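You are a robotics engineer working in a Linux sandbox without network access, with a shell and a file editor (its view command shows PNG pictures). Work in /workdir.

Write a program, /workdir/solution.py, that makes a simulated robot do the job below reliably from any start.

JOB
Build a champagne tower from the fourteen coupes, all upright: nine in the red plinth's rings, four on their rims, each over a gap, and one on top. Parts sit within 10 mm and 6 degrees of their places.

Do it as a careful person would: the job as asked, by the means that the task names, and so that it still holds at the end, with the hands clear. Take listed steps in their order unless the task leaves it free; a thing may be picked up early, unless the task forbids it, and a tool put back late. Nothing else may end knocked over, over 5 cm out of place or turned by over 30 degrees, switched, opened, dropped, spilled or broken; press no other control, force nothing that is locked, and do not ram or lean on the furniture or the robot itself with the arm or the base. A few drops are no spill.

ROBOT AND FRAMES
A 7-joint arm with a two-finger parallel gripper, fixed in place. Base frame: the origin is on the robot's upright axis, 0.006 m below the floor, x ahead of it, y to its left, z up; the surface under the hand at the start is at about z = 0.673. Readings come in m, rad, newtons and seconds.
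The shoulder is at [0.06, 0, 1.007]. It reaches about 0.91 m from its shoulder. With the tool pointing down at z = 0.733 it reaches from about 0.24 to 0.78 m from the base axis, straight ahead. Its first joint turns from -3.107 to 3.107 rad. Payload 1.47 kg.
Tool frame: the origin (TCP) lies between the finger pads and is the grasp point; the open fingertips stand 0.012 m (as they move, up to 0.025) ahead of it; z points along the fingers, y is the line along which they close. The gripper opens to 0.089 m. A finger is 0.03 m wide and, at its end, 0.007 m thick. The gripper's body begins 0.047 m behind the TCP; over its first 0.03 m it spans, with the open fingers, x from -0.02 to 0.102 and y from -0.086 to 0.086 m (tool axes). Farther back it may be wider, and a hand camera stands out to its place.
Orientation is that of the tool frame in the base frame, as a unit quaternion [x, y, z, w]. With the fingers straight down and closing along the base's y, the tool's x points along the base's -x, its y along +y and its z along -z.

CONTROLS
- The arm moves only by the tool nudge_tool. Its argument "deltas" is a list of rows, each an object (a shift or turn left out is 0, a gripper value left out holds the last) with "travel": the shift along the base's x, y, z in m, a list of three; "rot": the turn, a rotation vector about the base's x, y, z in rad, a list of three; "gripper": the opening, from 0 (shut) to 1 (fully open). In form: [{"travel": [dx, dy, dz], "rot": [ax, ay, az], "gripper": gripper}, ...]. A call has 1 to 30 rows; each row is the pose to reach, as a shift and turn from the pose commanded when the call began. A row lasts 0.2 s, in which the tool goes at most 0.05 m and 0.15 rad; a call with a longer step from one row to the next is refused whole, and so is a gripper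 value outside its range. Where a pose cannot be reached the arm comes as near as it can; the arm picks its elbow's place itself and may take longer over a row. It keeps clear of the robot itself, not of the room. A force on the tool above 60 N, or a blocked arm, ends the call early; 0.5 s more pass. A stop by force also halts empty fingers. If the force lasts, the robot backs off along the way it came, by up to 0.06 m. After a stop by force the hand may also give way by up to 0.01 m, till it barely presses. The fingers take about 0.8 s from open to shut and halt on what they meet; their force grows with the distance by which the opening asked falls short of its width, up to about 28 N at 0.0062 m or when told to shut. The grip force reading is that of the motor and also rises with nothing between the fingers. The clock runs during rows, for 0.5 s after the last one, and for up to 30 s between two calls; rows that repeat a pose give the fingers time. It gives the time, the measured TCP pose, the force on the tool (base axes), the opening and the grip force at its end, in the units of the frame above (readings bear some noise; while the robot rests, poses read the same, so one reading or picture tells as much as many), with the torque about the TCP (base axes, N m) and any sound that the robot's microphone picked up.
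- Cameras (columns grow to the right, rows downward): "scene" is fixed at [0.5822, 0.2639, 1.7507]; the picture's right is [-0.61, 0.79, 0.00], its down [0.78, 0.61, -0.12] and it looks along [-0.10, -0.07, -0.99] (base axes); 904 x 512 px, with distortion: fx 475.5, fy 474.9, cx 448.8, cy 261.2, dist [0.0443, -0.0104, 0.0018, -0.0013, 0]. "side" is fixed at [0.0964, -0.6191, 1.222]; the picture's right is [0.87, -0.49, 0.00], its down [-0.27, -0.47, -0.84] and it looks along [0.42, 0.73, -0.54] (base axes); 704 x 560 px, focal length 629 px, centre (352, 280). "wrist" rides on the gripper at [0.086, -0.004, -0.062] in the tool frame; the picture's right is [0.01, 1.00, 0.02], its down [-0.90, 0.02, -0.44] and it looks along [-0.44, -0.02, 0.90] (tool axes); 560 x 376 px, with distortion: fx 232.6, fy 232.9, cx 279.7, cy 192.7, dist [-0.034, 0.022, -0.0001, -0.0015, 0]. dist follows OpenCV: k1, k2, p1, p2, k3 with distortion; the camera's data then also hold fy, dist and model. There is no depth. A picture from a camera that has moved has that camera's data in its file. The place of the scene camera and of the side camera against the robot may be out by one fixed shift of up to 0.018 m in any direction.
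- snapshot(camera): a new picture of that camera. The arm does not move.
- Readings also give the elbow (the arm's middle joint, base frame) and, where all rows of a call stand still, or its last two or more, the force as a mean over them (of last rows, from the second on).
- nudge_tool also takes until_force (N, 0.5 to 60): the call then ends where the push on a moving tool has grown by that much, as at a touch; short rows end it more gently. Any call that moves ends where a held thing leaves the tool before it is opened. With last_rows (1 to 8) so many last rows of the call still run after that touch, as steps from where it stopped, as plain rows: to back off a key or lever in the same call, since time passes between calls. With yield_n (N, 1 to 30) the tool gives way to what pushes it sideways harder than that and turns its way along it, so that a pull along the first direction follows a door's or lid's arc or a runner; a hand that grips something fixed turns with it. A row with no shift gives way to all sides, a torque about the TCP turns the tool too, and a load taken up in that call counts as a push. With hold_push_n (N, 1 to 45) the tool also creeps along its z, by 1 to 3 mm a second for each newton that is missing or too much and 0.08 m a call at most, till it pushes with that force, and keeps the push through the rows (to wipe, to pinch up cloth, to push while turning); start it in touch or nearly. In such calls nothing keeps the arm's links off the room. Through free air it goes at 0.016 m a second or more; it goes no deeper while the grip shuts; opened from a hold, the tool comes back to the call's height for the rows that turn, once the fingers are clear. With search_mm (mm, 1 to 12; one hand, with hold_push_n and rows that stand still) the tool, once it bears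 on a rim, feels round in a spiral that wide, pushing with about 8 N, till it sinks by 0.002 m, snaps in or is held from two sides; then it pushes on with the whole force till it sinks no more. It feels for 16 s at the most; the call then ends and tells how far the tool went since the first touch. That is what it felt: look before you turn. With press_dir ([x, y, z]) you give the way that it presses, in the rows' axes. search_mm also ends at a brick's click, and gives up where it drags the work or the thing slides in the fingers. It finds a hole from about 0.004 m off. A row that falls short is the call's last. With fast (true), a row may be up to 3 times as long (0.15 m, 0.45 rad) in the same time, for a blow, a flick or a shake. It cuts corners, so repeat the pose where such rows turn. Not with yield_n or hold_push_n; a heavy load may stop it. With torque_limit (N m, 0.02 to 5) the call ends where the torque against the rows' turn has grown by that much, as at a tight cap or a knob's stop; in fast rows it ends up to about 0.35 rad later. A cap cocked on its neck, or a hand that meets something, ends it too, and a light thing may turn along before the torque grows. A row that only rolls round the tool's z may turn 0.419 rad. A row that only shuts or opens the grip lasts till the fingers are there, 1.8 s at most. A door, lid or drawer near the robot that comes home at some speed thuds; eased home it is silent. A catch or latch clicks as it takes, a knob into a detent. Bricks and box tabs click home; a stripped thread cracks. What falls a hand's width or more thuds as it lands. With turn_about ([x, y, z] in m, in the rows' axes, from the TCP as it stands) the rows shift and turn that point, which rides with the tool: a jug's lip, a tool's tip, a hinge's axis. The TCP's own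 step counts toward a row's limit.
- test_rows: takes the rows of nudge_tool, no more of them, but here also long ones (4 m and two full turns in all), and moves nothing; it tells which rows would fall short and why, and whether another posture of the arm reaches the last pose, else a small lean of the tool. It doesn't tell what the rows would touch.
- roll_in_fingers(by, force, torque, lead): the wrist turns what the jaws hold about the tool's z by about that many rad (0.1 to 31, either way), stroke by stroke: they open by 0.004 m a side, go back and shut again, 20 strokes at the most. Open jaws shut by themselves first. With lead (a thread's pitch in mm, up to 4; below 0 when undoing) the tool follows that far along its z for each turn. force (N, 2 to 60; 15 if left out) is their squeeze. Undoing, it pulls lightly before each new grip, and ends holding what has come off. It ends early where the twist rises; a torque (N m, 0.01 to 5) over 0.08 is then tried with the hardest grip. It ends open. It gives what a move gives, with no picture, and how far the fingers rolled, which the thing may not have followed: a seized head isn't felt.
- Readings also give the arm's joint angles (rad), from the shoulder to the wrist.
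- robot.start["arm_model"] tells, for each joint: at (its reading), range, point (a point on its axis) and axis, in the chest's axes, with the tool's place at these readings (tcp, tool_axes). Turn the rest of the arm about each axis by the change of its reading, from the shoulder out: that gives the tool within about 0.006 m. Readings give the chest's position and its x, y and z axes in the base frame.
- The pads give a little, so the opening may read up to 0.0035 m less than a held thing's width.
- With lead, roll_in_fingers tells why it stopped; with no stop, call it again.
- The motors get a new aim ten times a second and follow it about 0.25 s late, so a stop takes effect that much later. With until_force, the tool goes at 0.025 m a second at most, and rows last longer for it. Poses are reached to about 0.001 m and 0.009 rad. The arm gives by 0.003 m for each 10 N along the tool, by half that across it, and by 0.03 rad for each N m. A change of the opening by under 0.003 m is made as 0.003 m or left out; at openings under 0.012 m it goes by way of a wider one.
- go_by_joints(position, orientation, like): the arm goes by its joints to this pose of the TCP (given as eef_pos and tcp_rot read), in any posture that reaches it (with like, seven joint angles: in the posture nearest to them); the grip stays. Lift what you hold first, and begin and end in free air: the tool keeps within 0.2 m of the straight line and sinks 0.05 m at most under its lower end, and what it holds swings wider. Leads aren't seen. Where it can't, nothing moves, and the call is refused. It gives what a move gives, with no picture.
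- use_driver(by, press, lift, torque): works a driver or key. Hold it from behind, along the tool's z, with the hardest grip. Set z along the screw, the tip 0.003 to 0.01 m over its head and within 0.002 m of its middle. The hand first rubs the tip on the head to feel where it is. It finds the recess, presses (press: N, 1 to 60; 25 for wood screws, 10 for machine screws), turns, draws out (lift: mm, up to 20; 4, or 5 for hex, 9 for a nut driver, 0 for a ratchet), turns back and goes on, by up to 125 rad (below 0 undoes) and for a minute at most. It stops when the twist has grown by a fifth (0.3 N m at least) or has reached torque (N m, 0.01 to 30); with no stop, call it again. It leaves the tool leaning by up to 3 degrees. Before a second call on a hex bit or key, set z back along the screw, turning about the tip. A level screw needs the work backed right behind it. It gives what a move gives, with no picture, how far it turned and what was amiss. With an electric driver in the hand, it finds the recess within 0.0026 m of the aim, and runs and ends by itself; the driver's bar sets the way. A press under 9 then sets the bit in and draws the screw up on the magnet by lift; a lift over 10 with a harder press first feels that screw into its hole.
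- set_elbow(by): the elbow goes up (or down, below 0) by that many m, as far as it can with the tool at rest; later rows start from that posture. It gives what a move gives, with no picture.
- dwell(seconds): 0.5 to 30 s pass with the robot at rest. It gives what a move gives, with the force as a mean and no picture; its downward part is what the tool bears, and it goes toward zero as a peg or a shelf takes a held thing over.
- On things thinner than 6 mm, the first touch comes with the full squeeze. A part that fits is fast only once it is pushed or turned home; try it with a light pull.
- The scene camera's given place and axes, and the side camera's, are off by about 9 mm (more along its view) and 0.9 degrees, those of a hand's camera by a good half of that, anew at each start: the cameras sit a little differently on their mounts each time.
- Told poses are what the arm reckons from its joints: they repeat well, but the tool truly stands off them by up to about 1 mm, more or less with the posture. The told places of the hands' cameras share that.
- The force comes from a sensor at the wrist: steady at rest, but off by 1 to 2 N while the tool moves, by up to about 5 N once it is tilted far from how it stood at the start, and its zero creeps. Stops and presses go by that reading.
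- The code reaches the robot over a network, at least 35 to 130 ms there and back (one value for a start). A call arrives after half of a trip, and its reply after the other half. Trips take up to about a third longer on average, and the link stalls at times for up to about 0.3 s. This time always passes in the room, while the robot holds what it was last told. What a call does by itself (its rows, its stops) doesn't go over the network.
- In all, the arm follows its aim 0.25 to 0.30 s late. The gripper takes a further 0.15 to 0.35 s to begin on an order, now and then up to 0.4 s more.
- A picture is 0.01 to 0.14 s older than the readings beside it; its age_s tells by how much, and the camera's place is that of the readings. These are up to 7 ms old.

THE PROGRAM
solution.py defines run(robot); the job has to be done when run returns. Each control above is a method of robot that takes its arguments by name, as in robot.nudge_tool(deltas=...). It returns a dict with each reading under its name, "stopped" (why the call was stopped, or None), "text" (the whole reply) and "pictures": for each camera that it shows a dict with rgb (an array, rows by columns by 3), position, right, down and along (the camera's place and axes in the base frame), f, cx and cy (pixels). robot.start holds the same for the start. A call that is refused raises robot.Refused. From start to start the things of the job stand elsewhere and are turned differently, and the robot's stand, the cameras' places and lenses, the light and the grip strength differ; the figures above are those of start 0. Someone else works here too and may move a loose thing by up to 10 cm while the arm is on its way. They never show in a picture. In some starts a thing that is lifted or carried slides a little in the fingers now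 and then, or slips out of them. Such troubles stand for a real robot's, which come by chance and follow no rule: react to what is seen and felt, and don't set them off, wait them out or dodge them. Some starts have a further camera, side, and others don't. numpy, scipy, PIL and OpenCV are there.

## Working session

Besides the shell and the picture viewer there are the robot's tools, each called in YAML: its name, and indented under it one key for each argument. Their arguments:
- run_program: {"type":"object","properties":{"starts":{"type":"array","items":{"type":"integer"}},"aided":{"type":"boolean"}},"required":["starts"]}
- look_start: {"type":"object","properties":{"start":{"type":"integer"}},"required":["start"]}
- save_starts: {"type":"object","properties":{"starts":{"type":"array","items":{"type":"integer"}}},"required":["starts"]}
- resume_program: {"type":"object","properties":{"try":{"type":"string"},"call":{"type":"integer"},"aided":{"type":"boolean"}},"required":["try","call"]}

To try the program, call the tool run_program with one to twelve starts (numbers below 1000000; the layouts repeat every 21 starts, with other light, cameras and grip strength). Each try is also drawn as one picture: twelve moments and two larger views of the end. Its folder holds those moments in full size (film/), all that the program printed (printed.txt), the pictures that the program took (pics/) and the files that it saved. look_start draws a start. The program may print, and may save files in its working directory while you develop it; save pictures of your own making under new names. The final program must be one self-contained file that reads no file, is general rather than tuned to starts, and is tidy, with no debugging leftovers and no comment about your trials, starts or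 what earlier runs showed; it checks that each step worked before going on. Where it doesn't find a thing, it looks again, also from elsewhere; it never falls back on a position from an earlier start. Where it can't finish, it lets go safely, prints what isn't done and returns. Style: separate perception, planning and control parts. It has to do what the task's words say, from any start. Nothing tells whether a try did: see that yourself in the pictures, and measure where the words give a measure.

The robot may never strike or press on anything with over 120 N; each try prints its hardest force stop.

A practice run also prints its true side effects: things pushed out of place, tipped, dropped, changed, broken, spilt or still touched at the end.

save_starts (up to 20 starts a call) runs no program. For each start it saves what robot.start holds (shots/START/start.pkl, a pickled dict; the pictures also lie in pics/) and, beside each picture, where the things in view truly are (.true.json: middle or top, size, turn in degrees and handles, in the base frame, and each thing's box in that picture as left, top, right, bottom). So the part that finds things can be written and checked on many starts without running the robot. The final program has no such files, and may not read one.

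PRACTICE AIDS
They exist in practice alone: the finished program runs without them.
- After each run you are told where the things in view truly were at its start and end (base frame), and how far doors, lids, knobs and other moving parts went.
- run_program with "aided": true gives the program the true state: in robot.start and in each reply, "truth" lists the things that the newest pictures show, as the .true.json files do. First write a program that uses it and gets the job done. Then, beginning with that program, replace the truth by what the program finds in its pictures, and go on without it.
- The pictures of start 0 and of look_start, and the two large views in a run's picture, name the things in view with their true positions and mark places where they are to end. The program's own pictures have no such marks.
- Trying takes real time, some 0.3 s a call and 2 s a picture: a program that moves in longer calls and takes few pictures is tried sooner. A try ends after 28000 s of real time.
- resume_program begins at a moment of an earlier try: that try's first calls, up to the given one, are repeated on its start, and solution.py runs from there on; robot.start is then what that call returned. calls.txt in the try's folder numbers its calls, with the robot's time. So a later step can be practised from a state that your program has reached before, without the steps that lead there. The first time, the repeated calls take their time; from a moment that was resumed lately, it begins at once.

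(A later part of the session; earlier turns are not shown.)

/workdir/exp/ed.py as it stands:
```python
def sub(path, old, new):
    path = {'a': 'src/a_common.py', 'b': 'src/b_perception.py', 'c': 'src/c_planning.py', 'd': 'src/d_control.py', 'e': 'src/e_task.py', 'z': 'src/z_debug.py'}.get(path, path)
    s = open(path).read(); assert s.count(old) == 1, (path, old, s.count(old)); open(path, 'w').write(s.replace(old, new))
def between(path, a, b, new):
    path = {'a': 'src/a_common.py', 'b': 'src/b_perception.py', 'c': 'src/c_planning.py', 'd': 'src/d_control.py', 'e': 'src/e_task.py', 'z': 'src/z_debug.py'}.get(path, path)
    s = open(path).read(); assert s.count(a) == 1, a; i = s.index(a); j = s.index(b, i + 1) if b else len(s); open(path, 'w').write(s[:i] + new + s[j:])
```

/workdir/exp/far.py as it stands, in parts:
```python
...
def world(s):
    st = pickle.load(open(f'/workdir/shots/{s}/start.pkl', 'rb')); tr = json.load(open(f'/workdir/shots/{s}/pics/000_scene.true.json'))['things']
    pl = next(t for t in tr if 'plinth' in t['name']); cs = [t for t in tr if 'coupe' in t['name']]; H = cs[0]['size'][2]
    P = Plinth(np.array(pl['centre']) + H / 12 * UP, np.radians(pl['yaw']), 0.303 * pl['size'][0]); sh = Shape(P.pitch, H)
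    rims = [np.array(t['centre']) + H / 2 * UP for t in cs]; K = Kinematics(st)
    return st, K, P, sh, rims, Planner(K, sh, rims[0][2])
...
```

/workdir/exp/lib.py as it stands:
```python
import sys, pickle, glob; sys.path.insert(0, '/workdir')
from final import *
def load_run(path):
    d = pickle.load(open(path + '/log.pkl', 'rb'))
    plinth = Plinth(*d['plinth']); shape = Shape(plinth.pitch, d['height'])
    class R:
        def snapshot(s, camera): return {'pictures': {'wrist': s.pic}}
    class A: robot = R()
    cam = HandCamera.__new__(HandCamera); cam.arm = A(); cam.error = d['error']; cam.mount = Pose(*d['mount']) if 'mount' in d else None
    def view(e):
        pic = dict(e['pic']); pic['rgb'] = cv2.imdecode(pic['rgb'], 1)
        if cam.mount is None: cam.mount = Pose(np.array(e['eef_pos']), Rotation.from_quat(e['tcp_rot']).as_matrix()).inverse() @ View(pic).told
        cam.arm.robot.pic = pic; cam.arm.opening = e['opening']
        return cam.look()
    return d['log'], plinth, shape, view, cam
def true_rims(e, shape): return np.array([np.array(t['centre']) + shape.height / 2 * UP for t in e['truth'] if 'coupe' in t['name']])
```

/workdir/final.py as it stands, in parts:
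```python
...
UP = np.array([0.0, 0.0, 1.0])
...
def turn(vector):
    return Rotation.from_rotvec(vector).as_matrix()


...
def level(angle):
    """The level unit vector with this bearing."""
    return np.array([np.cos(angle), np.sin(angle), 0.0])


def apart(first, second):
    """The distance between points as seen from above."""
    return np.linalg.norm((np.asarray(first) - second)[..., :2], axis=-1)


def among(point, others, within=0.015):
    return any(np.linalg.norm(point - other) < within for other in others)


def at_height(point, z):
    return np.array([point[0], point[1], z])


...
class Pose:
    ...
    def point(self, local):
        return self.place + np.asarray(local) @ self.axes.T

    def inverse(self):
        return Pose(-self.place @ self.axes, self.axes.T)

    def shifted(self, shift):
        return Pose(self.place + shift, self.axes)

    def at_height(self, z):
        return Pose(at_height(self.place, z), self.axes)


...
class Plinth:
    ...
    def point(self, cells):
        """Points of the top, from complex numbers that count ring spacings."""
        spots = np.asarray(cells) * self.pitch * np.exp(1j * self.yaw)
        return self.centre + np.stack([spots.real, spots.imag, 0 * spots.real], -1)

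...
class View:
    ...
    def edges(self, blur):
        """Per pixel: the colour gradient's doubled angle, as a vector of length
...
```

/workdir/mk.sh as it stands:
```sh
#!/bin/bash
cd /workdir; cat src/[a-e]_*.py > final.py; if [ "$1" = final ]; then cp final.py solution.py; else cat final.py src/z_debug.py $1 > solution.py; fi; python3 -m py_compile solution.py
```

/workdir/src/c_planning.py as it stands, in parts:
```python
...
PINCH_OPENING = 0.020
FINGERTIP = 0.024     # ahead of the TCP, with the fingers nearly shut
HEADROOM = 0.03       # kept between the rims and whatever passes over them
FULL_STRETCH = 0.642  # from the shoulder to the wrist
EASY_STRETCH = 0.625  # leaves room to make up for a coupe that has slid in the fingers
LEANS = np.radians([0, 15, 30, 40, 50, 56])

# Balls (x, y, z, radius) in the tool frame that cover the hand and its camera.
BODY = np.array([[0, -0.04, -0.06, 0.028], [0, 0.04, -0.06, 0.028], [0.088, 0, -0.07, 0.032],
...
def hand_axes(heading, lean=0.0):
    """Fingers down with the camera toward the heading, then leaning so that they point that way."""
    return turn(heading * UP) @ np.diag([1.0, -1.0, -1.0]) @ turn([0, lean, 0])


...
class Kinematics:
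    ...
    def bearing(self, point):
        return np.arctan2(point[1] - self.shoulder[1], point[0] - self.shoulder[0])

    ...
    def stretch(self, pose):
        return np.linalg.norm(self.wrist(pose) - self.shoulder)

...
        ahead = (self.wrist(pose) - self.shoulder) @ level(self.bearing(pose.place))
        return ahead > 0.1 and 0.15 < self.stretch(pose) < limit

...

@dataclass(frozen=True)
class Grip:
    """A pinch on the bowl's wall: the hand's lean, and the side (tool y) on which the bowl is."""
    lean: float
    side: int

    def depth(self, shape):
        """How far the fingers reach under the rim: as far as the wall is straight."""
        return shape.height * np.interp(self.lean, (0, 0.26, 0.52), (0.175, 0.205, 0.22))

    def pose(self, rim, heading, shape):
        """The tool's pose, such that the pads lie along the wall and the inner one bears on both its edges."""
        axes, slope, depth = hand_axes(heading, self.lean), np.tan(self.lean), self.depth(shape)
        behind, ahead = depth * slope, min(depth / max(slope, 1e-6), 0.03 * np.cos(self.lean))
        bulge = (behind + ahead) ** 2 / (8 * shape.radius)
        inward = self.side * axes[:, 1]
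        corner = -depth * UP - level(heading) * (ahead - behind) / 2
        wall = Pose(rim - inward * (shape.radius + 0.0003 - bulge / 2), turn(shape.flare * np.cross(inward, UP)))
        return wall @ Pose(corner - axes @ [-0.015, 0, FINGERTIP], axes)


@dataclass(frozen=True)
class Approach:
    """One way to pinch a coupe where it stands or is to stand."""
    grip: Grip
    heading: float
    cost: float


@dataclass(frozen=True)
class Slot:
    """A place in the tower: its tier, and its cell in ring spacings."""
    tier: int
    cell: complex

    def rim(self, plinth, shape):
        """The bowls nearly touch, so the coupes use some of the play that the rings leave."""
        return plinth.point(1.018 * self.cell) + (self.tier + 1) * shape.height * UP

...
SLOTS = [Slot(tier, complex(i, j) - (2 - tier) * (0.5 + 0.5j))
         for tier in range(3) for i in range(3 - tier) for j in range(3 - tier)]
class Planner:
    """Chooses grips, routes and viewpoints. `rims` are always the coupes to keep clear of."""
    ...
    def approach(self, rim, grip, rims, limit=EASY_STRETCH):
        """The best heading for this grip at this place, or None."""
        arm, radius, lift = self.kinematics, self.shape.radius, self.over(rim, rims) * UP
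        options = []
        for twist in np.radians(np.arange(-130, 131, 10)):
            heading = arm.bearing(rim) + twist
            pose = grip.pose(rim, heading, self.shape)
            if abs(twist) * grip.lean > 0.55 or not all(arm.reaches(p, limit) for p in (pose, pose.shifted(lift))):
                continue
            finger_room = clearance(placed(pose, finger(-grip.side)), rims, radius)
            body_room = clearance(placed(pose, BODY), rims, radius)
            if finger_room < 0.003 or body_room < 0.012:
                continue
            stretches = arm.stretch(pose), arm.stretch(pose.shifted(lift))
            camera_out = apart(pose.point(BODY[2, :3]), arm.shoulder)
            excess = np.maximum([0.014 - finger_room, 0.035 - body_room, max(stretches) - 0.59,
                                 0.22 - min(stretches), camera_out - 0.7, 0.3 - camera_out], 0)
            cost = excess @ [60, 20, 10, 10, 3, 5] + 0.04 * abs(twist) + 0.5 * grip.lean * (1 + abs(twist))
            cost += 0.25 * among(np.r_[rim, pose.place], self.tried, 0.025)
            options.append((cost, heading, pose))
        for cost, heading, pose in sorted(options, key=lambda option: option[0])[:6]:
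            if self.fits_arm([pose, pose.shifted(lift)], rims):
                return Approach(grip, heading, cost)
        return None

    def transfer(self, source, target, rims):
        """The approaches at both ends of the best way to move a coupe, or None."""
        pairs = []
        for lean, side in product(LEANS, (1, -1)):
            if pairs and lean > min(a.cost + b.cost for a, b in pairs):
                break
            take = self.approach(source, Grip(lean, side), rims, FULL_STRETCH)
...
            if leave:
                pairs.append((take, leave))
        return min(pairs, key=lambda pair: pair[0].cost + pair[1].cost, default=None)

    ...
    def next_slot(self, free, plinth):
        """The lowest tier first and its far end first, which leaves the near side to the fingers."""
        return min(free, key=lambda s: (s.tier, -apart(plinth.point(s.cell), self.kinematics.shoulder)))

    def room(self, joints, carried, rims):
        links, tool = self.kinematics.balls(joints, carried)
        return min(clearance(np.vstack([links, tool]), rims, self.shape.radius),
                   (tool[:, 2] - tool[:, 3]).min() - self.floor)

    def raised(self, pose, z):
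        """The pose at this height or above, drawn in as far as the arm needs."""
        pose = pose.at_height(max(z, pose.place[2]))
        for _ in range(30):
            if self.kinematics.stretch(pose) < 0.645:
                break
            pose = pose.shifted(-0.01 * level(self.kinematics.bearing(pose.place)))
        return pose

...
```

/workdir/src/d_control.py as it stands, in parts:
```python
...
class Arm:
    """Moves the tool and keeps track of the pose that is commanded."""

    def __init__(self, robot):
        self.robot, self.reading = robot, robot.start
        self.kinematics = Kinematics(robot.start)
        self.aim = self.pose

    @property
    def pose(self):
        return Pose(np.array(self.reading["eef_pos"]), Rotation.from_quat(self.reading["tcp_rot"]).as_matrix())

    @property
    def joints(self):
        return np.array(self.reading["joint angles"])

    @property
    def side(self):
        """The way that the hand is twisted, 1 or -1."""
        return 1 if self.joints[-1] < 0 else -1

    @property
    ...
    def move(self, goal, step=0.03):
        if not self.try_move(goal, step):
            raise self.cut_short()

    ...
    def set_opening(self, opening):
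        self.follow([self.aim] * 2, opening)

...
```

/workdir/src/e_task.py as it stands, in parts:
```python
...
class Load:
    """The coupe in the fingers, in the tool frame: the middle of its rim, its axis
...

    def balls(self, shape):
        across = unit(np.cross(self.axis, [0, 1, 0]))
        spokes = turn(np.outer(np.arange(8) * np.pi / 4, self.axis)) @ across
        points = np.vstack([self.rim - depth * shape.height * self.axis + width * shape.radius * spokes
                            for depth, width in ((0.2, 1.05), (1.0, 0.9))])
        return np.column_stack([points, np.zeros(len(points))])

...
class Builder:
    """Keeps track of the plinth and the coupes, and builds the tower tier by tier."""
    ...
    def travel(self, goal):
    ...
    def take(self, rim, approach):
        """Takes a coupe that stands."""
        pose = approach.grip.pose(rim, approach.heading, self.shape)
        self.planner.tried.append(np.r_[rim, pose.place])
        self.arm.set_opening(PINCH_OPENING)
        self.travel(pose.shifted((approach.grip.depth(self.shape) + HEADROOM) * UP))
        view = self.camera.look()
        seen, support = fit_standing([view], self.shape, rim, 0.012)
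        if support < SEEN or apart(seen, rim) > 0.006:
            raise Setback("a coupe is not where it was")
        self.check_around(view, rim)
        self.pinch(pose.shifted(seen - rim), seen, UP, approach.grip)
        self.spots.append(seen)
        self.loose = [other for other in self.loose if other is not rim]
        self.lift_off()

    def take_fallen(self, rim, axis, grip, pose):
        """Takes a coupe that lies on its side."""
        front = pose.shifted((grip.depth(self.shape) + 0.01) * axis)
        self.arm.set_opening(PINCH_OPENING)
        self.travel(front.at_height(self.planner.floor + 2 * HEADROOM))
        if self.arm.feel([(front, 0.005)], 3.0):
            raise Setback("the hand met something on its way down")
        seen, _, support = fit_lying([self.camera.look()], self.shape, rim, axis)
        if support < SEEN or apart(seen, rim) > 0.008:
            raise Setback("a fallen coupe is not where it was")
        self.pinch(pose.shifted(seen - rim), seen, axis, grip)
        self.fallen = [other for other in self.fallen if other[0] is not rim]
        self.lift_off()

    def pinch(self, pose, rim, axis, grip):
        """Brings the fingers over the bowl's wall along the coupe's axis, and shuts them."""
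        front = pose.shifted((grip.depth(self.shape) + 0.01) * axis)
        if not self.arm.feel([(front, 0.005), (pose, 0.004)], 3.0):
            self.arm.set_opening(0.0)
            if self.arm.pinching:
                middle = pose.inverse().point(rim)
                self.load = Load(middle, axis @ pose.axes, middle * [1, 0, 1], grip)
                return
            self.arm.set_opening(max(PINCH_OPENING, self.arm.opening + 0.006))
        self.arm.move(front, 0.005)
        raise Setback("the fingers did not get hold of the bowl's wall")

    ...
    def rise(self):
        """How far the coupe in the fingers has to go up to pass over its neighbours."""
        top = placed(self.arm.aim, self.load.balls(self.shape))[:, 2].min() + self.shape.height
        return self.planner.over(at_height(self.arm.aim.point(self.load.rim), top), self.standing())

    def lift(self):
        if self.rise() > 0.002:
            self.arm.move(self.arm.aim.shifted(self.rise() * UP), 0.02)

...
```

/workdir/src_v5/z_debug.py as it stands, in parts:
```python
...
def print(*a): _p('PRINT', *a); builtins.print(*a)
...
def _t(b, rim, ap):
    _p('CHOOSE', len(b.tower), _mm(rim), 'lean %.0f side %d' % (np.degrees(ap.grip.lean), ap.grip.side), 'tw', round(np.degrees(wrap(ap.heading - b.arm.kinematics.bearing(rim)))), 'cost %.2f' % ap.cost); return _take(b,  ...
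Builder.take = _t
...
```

View /workdir/runs/029_start113/film.png

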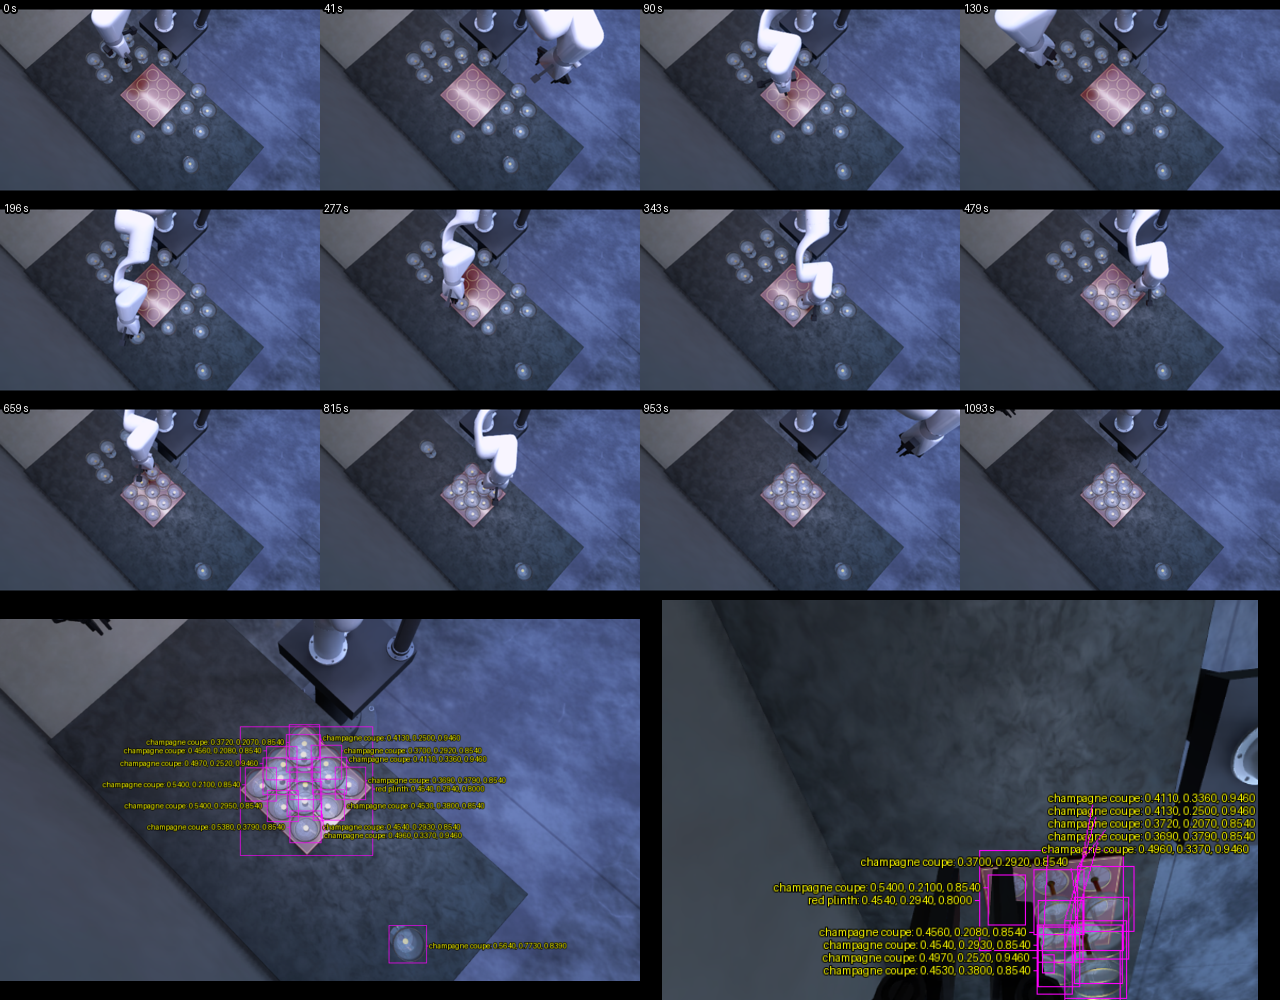

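```bash
cd /workdir; python3 - <<'E'
import sys; sys.path.insert(0,'exp')
from ed import *
between('c', '@dataclass(frozen=True)\nclass Grip', '@dataclass(frozen=True)\nclass Approach', '''@dataclass(frozen=True)
class Grip:
    """A pinch on the bowl's wall: the hand's lean, and the side (tool y) on which the bowl is.
    At the end of the arm's reach the hand stops `short` by a share of the radius; the shutting
    fingers then draw the bowl in, which tilts the coupe a little."""
    lean: float
    side: int
    short: float = 0.0

    def depth(self, shape):
        """How far the fingers reach under the rim: as far as the wall is straight and the rim leaves room."""
        return shape.height * np.interp(self.lean, (0, 0.26, 0.52), (0.175, 0.205, 0.22)) if not self.short \\
            else (0.8 - self.short) * shape.radius

    def span(self, shape):
        """How much of the rim lies between the pads, behind and ahead of their lowest corner."""
        depth, slope = self.depth(shape), max(np.tan(self.lean), 1e-6)
        return depth * slope, min(depth / slope, 0.03 * np.cos(self.lean))

    def bow(self, shape):
        """The least and the most by which that part of the rim lies to the side of the bowl's middle."""
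        ends = self.short * shape.radius + sum(self.span(shape)) * np.array([0.5, -0.5])
        return np.sqrt(shape.radius ** 2 - np.clip(ends, 0, shape.radius) ** 2)

    def opening(self, shape):
        return max(PINCH_OPENING, np.ptp(self.bow(shape)) + 0.014) if self.short else PINCH_OPENING

    def pose(self, rim, heading, shape):
        """The tool's pose, such that the pads lie along the wall and the inner one bears on both its edges."""
        axes, (behind, ahead) = hand_axes(heading, self.lean), self.span(shape)
        inward = self.side * axes[:, 1]
        corner = -self.depth(shape) * UP - level(heading) * ((ahead - behind) / 2 + self.short * shape.radius)
        wall = Pose(rim - inward * (self.bow(shape).mean() + 0.0003), turn(shape.flare * np.cross(inward, UP)))
        return wall @ Pose(corner - axes @ [-0.015, 0, FINGERTIP], axes)


''')
sub('c', '''        return shape.height * np.interp(self.lean, (0, 0.26, 0.52), (0.175, 0.205, 0.22)) if not self.short \\
            else (0.8 - self.short) * shape.radius
''', '''        straight = shape.height * np.interp(self.lean, (0, 0.26, 0.52), (0.175, 0.205, 0.22))
        return min(straight, (0.8 - self.short) * shape.radius)
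''')
sub('c', '''    def opening(self, shape):
        return max(PINCH_OPENING, np.ptp(self.bow(shape)) + 0.014) if self.short else PINCH_OPENING

''', '')
sub('c', '''    def depth(self, shape):
''', '''    @property
    def opening(self):
        return PINCH_OPENING + 0.01 * bool(self.short)

    def depth(self, shape):
''')
between('c', '    def span(self', '@dataclass(frozen=True)\nclass Approach', '''    def pose(self, rim, heading, shape):
        """The tool's pose, such that the pads lie along the wall and the inner one bears on both its edges."""
        axes, slope, depth = hand_axes(heading, self.lean), np.tan(self.lean), self.depth(shape)
        behind, ahead = depth * slope, min(depth / max(slope, 1e-6), 0.03 * np.cos(self.lean))
        back = self.short * shape.radius
        bulge = (behind + ahead + 2 * back) ** 2 / (8 * shape.radius)
        inward = self.side * axes[:, 1]
        corner = -depth * UP - level(heading) * ((ahead - behind) / 2 + back)
        wall = Pose(rim - inward * (shape.radius + 0.0003 - bulge / 2), turn(shape.flare * np.cross(inward, UP)))
        return wall @ Pose(corner - axes @ [-0.015, 0, FINGERTIP], axes)


''')
sub('c', 'PINCH_OPENING + 0.01 * bool(self.short)', 'PINCH_OPENING + 0.014 * bool(self.short)')
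sub('c', '''            if abs(twist) * grip.lean > 0.55 or not all(arm.reaches(p, limit) for p in (pose, pose.shifted(lift))):
                continue
''', '''            if abs(twist) * grip.lean > 0.55 or not all(arm.reaches(p, limit) for p in (pose, pose.shifted(lift))):
                continue
''')
sub('c', '''        options = []
        for twist in np.radians(np.arange(-130, 131, 10)):
''', '''        if grip.short and not among(rim, rims, 2 * radius + HEADROOM):
            lift = (grip.depth(self.shape) + HEADROOM) * UP    # from there on it may rise at a slant
        options = []
        for twist in np.radians(np.arange(-130, 131, 10)):
''')
between('c', '        pairs = []\n', '        return min(pairs', '''        pairs = []
        for (lean, short), side in product([(lean, 0.0) for lean in LEANS] + LONG_GRIPS, (1, -1)):
            if pairs and (short or lean > min(a.cost + b.cost for a, b in pairs)):
                break
            take = self.approach(source, Grip(lean, side, short), rims, FULL_STRETCH + 0.008 * short)
            leave = take and self.approach(target, Grip(lean, side), rims)
            if leave:
                pairs.append((take, leave))
''')
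sub('c', '''LEANS = np.radians([0, 15, 30, 40, 50, 56])
''', '''LEANS = np.radians([0, 15, 30, 40, 50, 56])
LONG_GRIPS = [(LEANS[-1], short) for short in (0.15, 0.3, 0.4, 0.5, 0.56)]
''')
sub('e', '''        self.arm.set_opening(PINCH_OPENING)
        self.travel(pose.shifted(''', '''        self.arm.set_opening(approach.grip.opening)
        self.travel(pose.shifted(''')
sub('e', 'self.pinch(pose.shifted(seen - rim), seen, UP, approach.grip)', 'self.pinch(pose.shifted(seen - rim), UP, approach.grip)')
sub('e', 'self.pinch(pose.shifted(seen - rim), seen, axis, grip)', 'self.pinch(pose.shifted(seen - rim), axis, grip)')
sub('e', 'def pinch(self, pose, rim, axis, grip):', 'def pinch(self, pose, axis, grip):')
sub('e', '''                middle = pose.inverse().point(rim)
                self.load = Load(middle, axis @ pose.axes, middle * [1, 0, 1], grip)
''', '''                self.load = Load.seated(replace(grip, short=0.0), self.shape)
''')
sub('e', 'self.arm.set_opening(max(PINCH_OPENING, self.arm.opening + 0.006))', 'self.arm.set_opening(max(grip.opening, self.arm.opening + 0.006))')
sub('e', '''    def balls(self, shape):
''', '''    @classmethod
    def seated(cls, grip, shape):
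        """As it should sit in this grip."""
        coupe = grip.pose(np.zeros(3), 0.0, shape).inverse()
        return cls(coupe.place, coupe.axes[:, 2], coupe.place * [1, 0, 1], grip)

    def balls(self, shape):
''')
sub('e', '''            self.arm.move(self.arm.aim.shifted(self.rise() * UP), 0.02)''', '''            self.arm.move(self.planner.raised(self.arm.aim, self.arm.aim.place[2] + self.rise()), 0.02)''')
sub('c', "if self.kinematics.stretch(pose) < 0.645:", "if self.kinematics.stretch(pose) < 0.6468:")
sub('z', "'lean %.0f side %d' % (np.degrees(ap.grip.lean), ap.grip.side)", "'lean %.0f side %d short %.2f' % (np.degrees(ap.grip.lean), ap.grip.side, ap.grip.short)")
E
cat > exp/i4.py <<'E'
# injection: the first four coupes are taken with long grips
_tr = Planner.transfer
def _transfer(p, source, target, rims):
    short = (0.56, 0.5, 0.3, 0.15)[min(3, len(_S['b'].tower))]
    for side in (1, -1):
        take = p.approach(source, Grip(LEANS[-1], side, short), rims, 0.6465); leave = take and p.approach(target, Grip(LEANS[-1], side), rims)
        if leave: return take, leave
Planner.transfer = _transfer
_f = Builder.fill
def _fi(b, slot):
    if len(b.tower) >= 4:
        print('END OF TEST'); b.tower = dict.fromkeys(SLOTS, b.plinth.centre); b.survey = lambda **k: 0; return
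    _f(b, slot)
Builder.fill = _fi
E
./mk.sh exp/i4.py; cat > exp/far2.py <<'E'
import sys; sys.path.insert(0, '/workdir/exp')
from far import *
for s in (8, 3, 19, 14):
    st, K, P, sh, rims, PL = world(s); far = max(rims, key=lambda r: apart(r, K.shoulder)); b = K.bearing(far); rest = [r for r in rims if r is not far]
    t = PL.next_slot(SLOTS, P).rim(P, sh); out = []
    for r in np.arange(0.87, 0.935, 0.005):
        a = PL.transfer(at_height(K.shoulder + r * level(b), far[2]), t, rest)
        out.append('%.3f:%s' % (r, a and '%.2f/%d' % (a[0].grip.short, round(np.degrees(a[0].heading - b)))))
    print(s, *out)
E
python3 exp/far2.py
```

```text
8 0.870:0.00/-10 0.875:0.00/-10 0.880:0.00/-10 0.885:0.00/0 0.890:0.00/-10 0.895:0.15/20 0.900:0.15/10 0.905:0.30/10 0.910:0.30/10 0.915:0.40/10 0.920:0.50/10 0.925:0.56/10 0.930:None 0.935:None
3 0.870:0.00/-10 0.875:0.00/-10 0.880:0.00/-10 0.885:0.00/-20 0.890:0.15/30 0.895:0.30/30 0.900:0.30/20 0.905:0.40/20 0.910:0.50/10 0.915:0.56/10 0.920:None 0.925:None 0.930:None 0.935:None
19 0.870:0.00/-10 0.875:0.15/0 0.880:0.15/0 0.885:0.15/0 0.890:0.15/0 0.895:0.15/10 0.900:0.30/0 0.905:0.30/10 0.910:0.40/10 0.915:0.50/10 0.920:0.50/10 0.925:0.56/10 0.930:None 0.935:None
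14 0.870:0.00/0 0.875:0.00/0 0.880:0.00/-10 0.885:0.00/-10 0.890:0.15/10 0.895:0.30/0 0.900:0.30/10 0.905:0.40/10 0.910:0.50/10 0.915:0.56/10 0.920:None 0.925:None 0.930:None 0.935:None
```

```bash
cd /workdir && cat mk.sh && cat exp/i4.py && wc -l src/*.py && cat src/c_planning.py
```

```text
#!/bin/bash
cd /workdir; cat src/[a-e]_*.py > final.py; if [ "$1" = final ]; then cp final.py solution.py; else cat final.py src/z_debug.py $1 > solution.py; fi; python3 -m py_compile solution.py
# injection: the first four coupes are taken with long grips
_tr = Planner.transfer
def _transfer(p, source, target, rims):
    short = (0.56, 0.5, 0.3, 0.15)[min(3, len(_S['b'].tower))]
    for side in (1, -1):
        take = p.approach(source, Grip(LEANS[-1], side, short), rims, 0.6465); leave = take and p.approach(target, Grip(LEANS[-1], side), rims)
        if leave: return take, leave
Planner.transfer = _transfer
_f = Builder.fill
def _fi(b, slot):
    if len(b.tower) >= 4:
        print('END OF TEST'); b.tower = dict.fromkeys(SLOTS, b.plinth.centre); b.survey = lambda **k: 0; return
    _f(b, slot)
Builder.fill = _fi
   86 src/a_common.py
  403 src/b_perception.py
  297 src/c_planning.py
  134 src/d_control.py
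  520 src/e_task.py
   70 src/z_debug.py
 1510 total
# ------------------------------------------------------------------ planning

FULL_OPENING = 0.089
PINCH_OPENING = 0.020
FINGERTIP = 0.024     # ahead of the TCP, with the fingers nearly shut
HEADROOM = 0.03       # kept between the rims and whatever passes over them
FULL_STRETCH = 0.642  # from the shoulder to the wrist
EASY_STRETCH = 0.625  # leaves room to make up for a coupe that has slid in the fingers
LEANS = np.radians([0, 15, 30, 40, 50, 56])
LONG_GRIPS = [(LEANS[-1], short) for short in (0.15, 0.3, 0.4, 0.5, 0.56)]

# Balls (x, y, z, radius) in the tool frame that cover the hand and its camera.
BODY = np.array([[0, -0.04, -0.06, 0.028], [0, 0.04, -0.06, 0.028], [0.088, 0, -0.07, 0.032],
                 [0, 0, -0.11, 0.055], [0, 0, -0.17, 0.05], [0, 0, -0.24, 0.06]])
FINGER = np.array([[x, y, z, r] for x in (-0.01, 0, 0.01)
                   for y, z, r in ((0.013, 0.019, 0.006), (0.017, 0.002, 0.008), (0.02, -0.02, 0.013))])


def finger(side):
    return FINGER * [1, side, 1, 1]


HAND = np.vstack([BODY, finger(1), finger(-1)])


def placed(pose, balls):
    return np.column_stack([pose.point(balls[:, :3]), balls[:, 3]])


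def hand_axes(heading, lean=0.0):
    """Fingers down with the camera toward the heading, then leaning so that they point that way."""
    return turn(heading * UP) @ np.diag([1.0, -1.0, -1.0]) @ turn([0, lean, 0])


def clearance(balls, rims, radius):
    """The least gap between balls and upright coupes, taken as columns under their rims."""
    if not len(rims):
        return np.inf
    offsets = balls[:, None, :3] - np.asarray(rims)
    beside, above = np.linalg.norm(offsets[..., :2], axis=-1) - radius, offsets[..., 2]
    return (np.hypot(np.maximum(beside, 0), np.maximum(above, 0)) - balls[:, 3:]).min()


def postures(first, last, step):
    """Joint angles from the first to the last, at most a step apart."""
    return np.linspace(first, last, int(np.abs(last - first).max() / step) + 2)


class Kinematics:
    """The arm's model."""

    def __init__(self, start):
        model = start["arm_model"]
        chest = Pose(np.array(start["chest position"]), np.array(start["chest axes"]).T)
        self.rest, self.limits = np.array(model["at"]), np.array(model["range"])
        self.points, self.axes = chest.point(model["point"]), np.array(model["axis"]) @ chest.axes.T
        self.tool = chest @ Pose(np.array(model["tcp"]), np.array(model["tool_axes"]).T)
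        self.shoulder = self.points[1]

    def bearing(self, point):
        return np.arctan2(point[1] - self.shoulder[1], point[0] - self.shoulder[0])

    def twist(self, pose):
        """The hand's heading against the direction in which the arm reaches."""
        return wrap(np.arctan2(pose.axes[0, 1], -pose.axes[1, 1]) - self.bearing(pose.place))

    def wrist(self, pose):
        back, along = pose.point([0, 0, -0.247]), pose.axes[:, 2]
        outward = level(self.bearing(back))
        return back - 0.076 * unit(outward - along * (outward @ along))

    def stretch(self, pose):
        return np.linalg.norm(self.wrist(pose) - self.shoulder)

    def reaches(self, pose, limit=FULL_STRETCH):
        ahead = (self.wrist(pose) - self.shoulder) @ level(self.bearing(pose.place))
        return ahead > 0.1 and 0.15 < self.stretch(pose) < limit

    def forward(self, joints):
        """The tool's pose, and each joint's point and axis."""
        chain, points, axes = Pose(np.zeros(3), np.eye(3)), [], []
        for turned, point, axis in zip(turn(self.axes * (joints - self.rest)[:, None]), self.points, self.axes):
            points.append(chain.point(point))
            axes.append(chain.axes @ axis)
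            chain = chain @ Pose(point - turned @ point, turned)
        return chain @ self.tool, np.array(points), np.array(axes)

    def solve(self, pose, near=None):
        """Joint angles for the pose, or None: near these angles, or else with the elbow up and the forearm unturned."""
        joints = np.array([self.bearing(pose.place), 0.2, 0, 1.7, 0, 1.2, -self.twist(pose)] if near is None else near)
        liked, pull = joints, np.array([0, 0, 0.5, 0, 0.3, 0, 0])
        for count in range(80):
            tool, points, axes = self.forward(joints)
            error = np.r_[pose.place - tool.place, turn_between(tool.axes, pose.axes)]
            if np.linalg.norm(error) < 3e-4:
                within = np.all((joints > self.limits[:, 0] + 0.03) & (joints < self.limits[:, 1] - 0.03))
                return joints if near is not None or (within and abs(joints[4]) < 1.9) else None
            jacobian = np.hstack([np.cross(axes, tool.place - points), axes]).T
            step = pull * (liked - joints) * (count < 30)
            damping = (1e-6 + 0.02 * error @ error) * np.eye(6)
            step += jacobian.T @ np.linalg.solve(jacobian @ jacobian.T + damping, error - jacobian @ step)
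            joints = joints + step * min(1, 0.25 / np.abs(step).max())
        return None

    def balls(self, joints, carried):
        """Balls that cover the arm, and those that ride with the tool."""
        tool, points, _ = self.forward(joints)
        links = np.vstack([np.linspace(points[1], points[3], 4)[2:], np.linspace(points[3], points[5], 7)[1:]])
        return np.column_stack([links, np.full(len(links), 0.06)]), placed(tool, carried)


@dataclass(frozen=True)
class Grip:
    """A pinch on the bowl's wall: the hand's lean, and the side (tool y) on which the bowl is.
    At the end of the arm's reach the hand stops `short` by a share of the radius; the shutting
    fingers then draw the bowl in, which tilts the coupe a little."""
    lean: float
    side: int
    short: float = 0.0

    @property
    def opening(self):
        return PINCH_OPENING + 0.014 * bool(self.short)

    def depth(self, shape):
        """How far the fingers reach under the rim: as far as the wall is straight and the rim leaves room."""
        straight = shape.height * np.interp(self.lean, (0, 0.26, 0.52), (0.175, 0.205, 0.22))
        return min(straight, (0.8 - self.short) * shape.radius)

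    def pose(self, rim, heading, shape):
        """The tool's pose, such that the pads lie along the wall and the inner one bears on both its edges."""
        axes, slope, depth = hand_axes(heading, self.lean), np.tan(self.lean), self.depth(shape)
        behind, ahead = depth * slope, min(depth / max(slope, 1e-6), 0.03 * np.cos(self.lean))
        back = self.short * shape.radius
        bulge = (behind + ahead + 2 * back) ** 2 / (8 * shape.radius)
        inward = self.side * axes[:, 1]
        corner = -depth * UP - level(heading) * ((ahead - behind) / 2 + back)
        wall = Pose(rim - inward * (shape.radius + 0.0003 - bulge / 2), turn(shape.flare * np.cross(inward, UP)))
        return wall @ Pose(corner - axes @ [-0.015, 0, FINGERTIP], axes)


@dataclass(frozen=True)
class Approach:
    """One way to pinch a coupe where it stands or is to stand."""
    grip: Grip
    heading: float
    cost: float


@dataclass(frozen=True)
class Slot:
    """A place in the tower: its tier, and its cell in ring spacings."""
    tier: int
    cell: complex

    def rim(self, plinth, shape):
        """The bowls nearly touch, so the coupes use some of the play that the rings leave."""
        return plinth.point(1.018 * self.cell) + (self.tier + 1) * shape.height * UP

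    def bears(self, other):
        return other.tier == self.tier + 1 and abs(other.cell - self.cell) < 1


SLOTS = [Slot(tier, complex(i, j) - (2 - tier) * (0.5 + 0.5j))
         for tier in range(3) for i in range(3 - tier) for j in range(3 - tier)]


class Planner:
    """Chooses grips, routes and viewpoints. `rims` are always the coupes to keep clear of."""

    def __init__(self, kinematics, shape, floor):
        self.kinematics, self.shape, self.floor = kinematics, shape, floor
        self.tried = []    # rim and tool of each pinch so far: a new attempt prefers another side

    def over(self, rim, rims):
        """How far a coupe has to rise from this place to pass over its neighbours."""
        tops = [other[2] for other in rims if apart(other, rim) < 3.5 * self.shape.radius and other[2] < rim[2] + 0.03]
        return max(tops + [self.floor]) + self.shape.height + HEADROOM - rim[2]

    def fits_arm(self, poses, rims):
        """Whether the arm takes these poses in like postures, with its links clear at the first."""
        solved = [self.kinematics.solve(pose) for pose in poses]
        if any(joints is None for joints in solved) or np.ptp(solved, axis=0).max() > 0.9:
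            return False
        return clearance(self.kinematics.balls(solved[0], BODY)[0], rims, self.shape.radius) > 0.015

    def approach(self, rim, grip, rims, limit=EASY_STRETCH):
        """The best heading for this grip at this place, or None."""
        arm, radius, lift = self.kinematics, self.shape.radius, self.over(rim, rims) * UP
        if grip.short and not among(rim, rims, 2 * radius + HEADROOM):
            lift = (grip.depth(self.shape) + HEADROOM) * UP    # from there on it may rise at a slant
        options = []
        for twist in np.radians(np.arange(-130, 131, 10)):
            heading = arm.bearing(rim) + twist
            pose = grip.pose(rim, heading, self.shape)
            if abs(twist) * grip.lean > 0.55 or not all(arm.reaches(p, limit) for p in (pose, pose.shifted(lift))):
                continue
            finger_room = clearance(placed(pose, finger(-grip.side)), rims, radius)
            body_room = clearance(placed(pose, BODY), rims, radius)
            if finger_room < 0.003 or body_room < 0.012:
                continue
            stretches = arm.stretch(pose), arm.stretch(pose.shifted(lift))
            camera_out = apart(pose.point(BODY[2, :3]), arm.shoulder)
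            excess = np.maximum([0.014 - finger_room, 0.035 - body_room, max(stretches) - 0.59,
                                 0.22 - min(stretches), camera_out - 0.7, 0.3 - camera_out], 0)
            cost = excess @ [60, 20, 10, 10, 3, 5] + 0.04 * abs(twist) + 0.5 * grip.lean * (1 + abs(twist))
            cost += 0.25 * among(np.r_[rim, pose.place], self.tried, 0.025)
            options.append((cost, heading, pose))
        for cost, heading, pose in sorted(options, key=lambda option: option[0])[:6]:
            if self.fits_arm([pose, pose.shifted(lift)], rims):
                return Approach(grip, heading, cost)
        return None

    def transfer(self, source, target, rims):
        """The approaches at both ends of the best way to move a coupe, or None."""
        pairs = []
        for (lean, short), side in product([(lean, 0.0) for lean in LEANS] + LONG_GRIPS, (1, -1)):
            if pairs and (short or lean > min(a.cost + b.cost for a, b in pairs)):
                break
            take = self.approach(source, Grip(lean, side, short), rims, FULL_STRETCH + 0.008 * short)
            leave = take and self.approach(target, Grip(lean, side), rims)
            if leave:
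                pairs.append((take, leave))
        return min(pairs, key=lambda pair: pair[0].cost + pair[1].cost, default=None)

    def pickup(self, rim, axis, plinth, rims):
        """A grip and its pose for a coupe that lies on its side, closing as level as can be; or None."""
        radius, frame = self.shape.radius, Pose(rim, turn_onto(UP, axis))
        options = [(grip, frame @ grip.pose(np.zeros(3), heading, self.shape))
                   for grip in (Grip(LEANS[-1], 1), Grip(LEANS[-1], -1)) for heading in np.radians(range(0, 360, 10))]
        for grip, pose in sorted(options, key=lambda option: abs(option[1].axes[2, 1])):
            low = [pose, pose.shifted((grip.depth(self.shape) + 0.01) * axis)]
            way = low + [p.at_height(self.floor + radius + 2 * HEADROOM) for p in low]
            balls = np.vstack([placed(p, HAND) for p in low])
            ground = plinth.centre[2] - self.shape.plinth_height * (plinth.distance(balls[:, :3]) > balls[:, 3])
            room = min((balls[:, 2] - balls[:, 3] - ground).min(), clearance(balls, rims, radius))
            if room > 0.008 and all(map(self.kinematics.reaches, way)) and self.fits_arm(way, rims):
                return grip, pose
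        return None

    def urgency(self, rim, plinth):
        """Coupes that stand askew on the plinth go first, the highest before the others.
        Those that are far off, behind the plinth or beside it should go while the tower is low."""
        if plinth.distance(rim) < 0:
            return 10 + rim[2]
        shoulder = self.kinematics.shoulder
        under_arm = apart(np.linspace(shoulder, rim, 20), plinth.centre).min()
        reach = apart(rim, shoulder)
        return 3 * max(0, reach - 0.66) + max(0, 0.3 - under_arm) + max(0, 0.3 - reach) + 0.1 * reach

    def next_slot(self, free, plinth):
        """The lowest tier first and its far end first, which leaves the near side to the fingers."""
        return min(free, key=lambda s: (s.tier, -apart(plinth.point(s.cell), self.kinematics.shoulder)))

    def room(self, joints, carried, rims):
        links, tool = self.kinematics.balls(joints, carried)
        return min(clearance(np.vstack([links, tool]), rims, self.shape.radius),
                   (tool[:, 2] - tool[:, 3]).min() - self.floor)

    def raised(self, pose, z):
        """The pose at this height or above, drawn in as far as the arm needs."""
        pose = pose.at_height(max(z, pose.place[2]))
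        for _ in range(30):
            if self.kinematics.stretch(pose) < 0.6468:
                break
            pose = pose.shifted(-0.01 * level(self.kinematics.bearing(pose.place)))
        return pose

    def route(self, joints, start, goal, carried, rims):
        """Two poses, over the start and over the goal, between which the joints can swing freely."""
        arm = self.kinematics
        last = arm.solve(goal)
        if last is None:
            return None
        least = min(0.025, self.room(joints, carried, rims), self.room(last, carried, rims)) - 0.005
        for z in min(start.place[2], goal.place[2]) + np.arange(0, 0.5, 0.02):
            tops = self.raised(start, z), self.raised(goal, z)
            corners = [joints, arm.solve(tops[0], joints), arm.solve(tops[1]), last]
            if any(corner is None for corner in corners):
                continue
            path = np.vstack([postures(a, b, 0.04) for a, b in zip(corners, corners[1:])])
            if all(self.room(posture, carried, rims) > least for posture in path):
                return tops
        return None

    def viewpoint(self, mount, target, twist, leans, distance, carried, rims):
        """A free pose ahead of the robot's body from which the hand camera looks at the target, or None."""
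        sight = unit(mount.axes @ [0, -0.12, 1])
        for lean, further in product(leans, (0, 0.08)):
            axes = hand_axes(self.kinematics.bearing(target) + np.radians(twist), np.radians(lean))
            pose = Pose(target - axes @ (mount.place + (distance + further) * sight), axes)
            joints = self.kinematics.solve(pose) if pose.place[0] > 0 and self.kinematics.reaches(pose, 0.63) else None
            if joints is not None and joints[3] < 2.8 and self.room(joints, carried, rims) > HEADROOM:
                return pose
        return None
```

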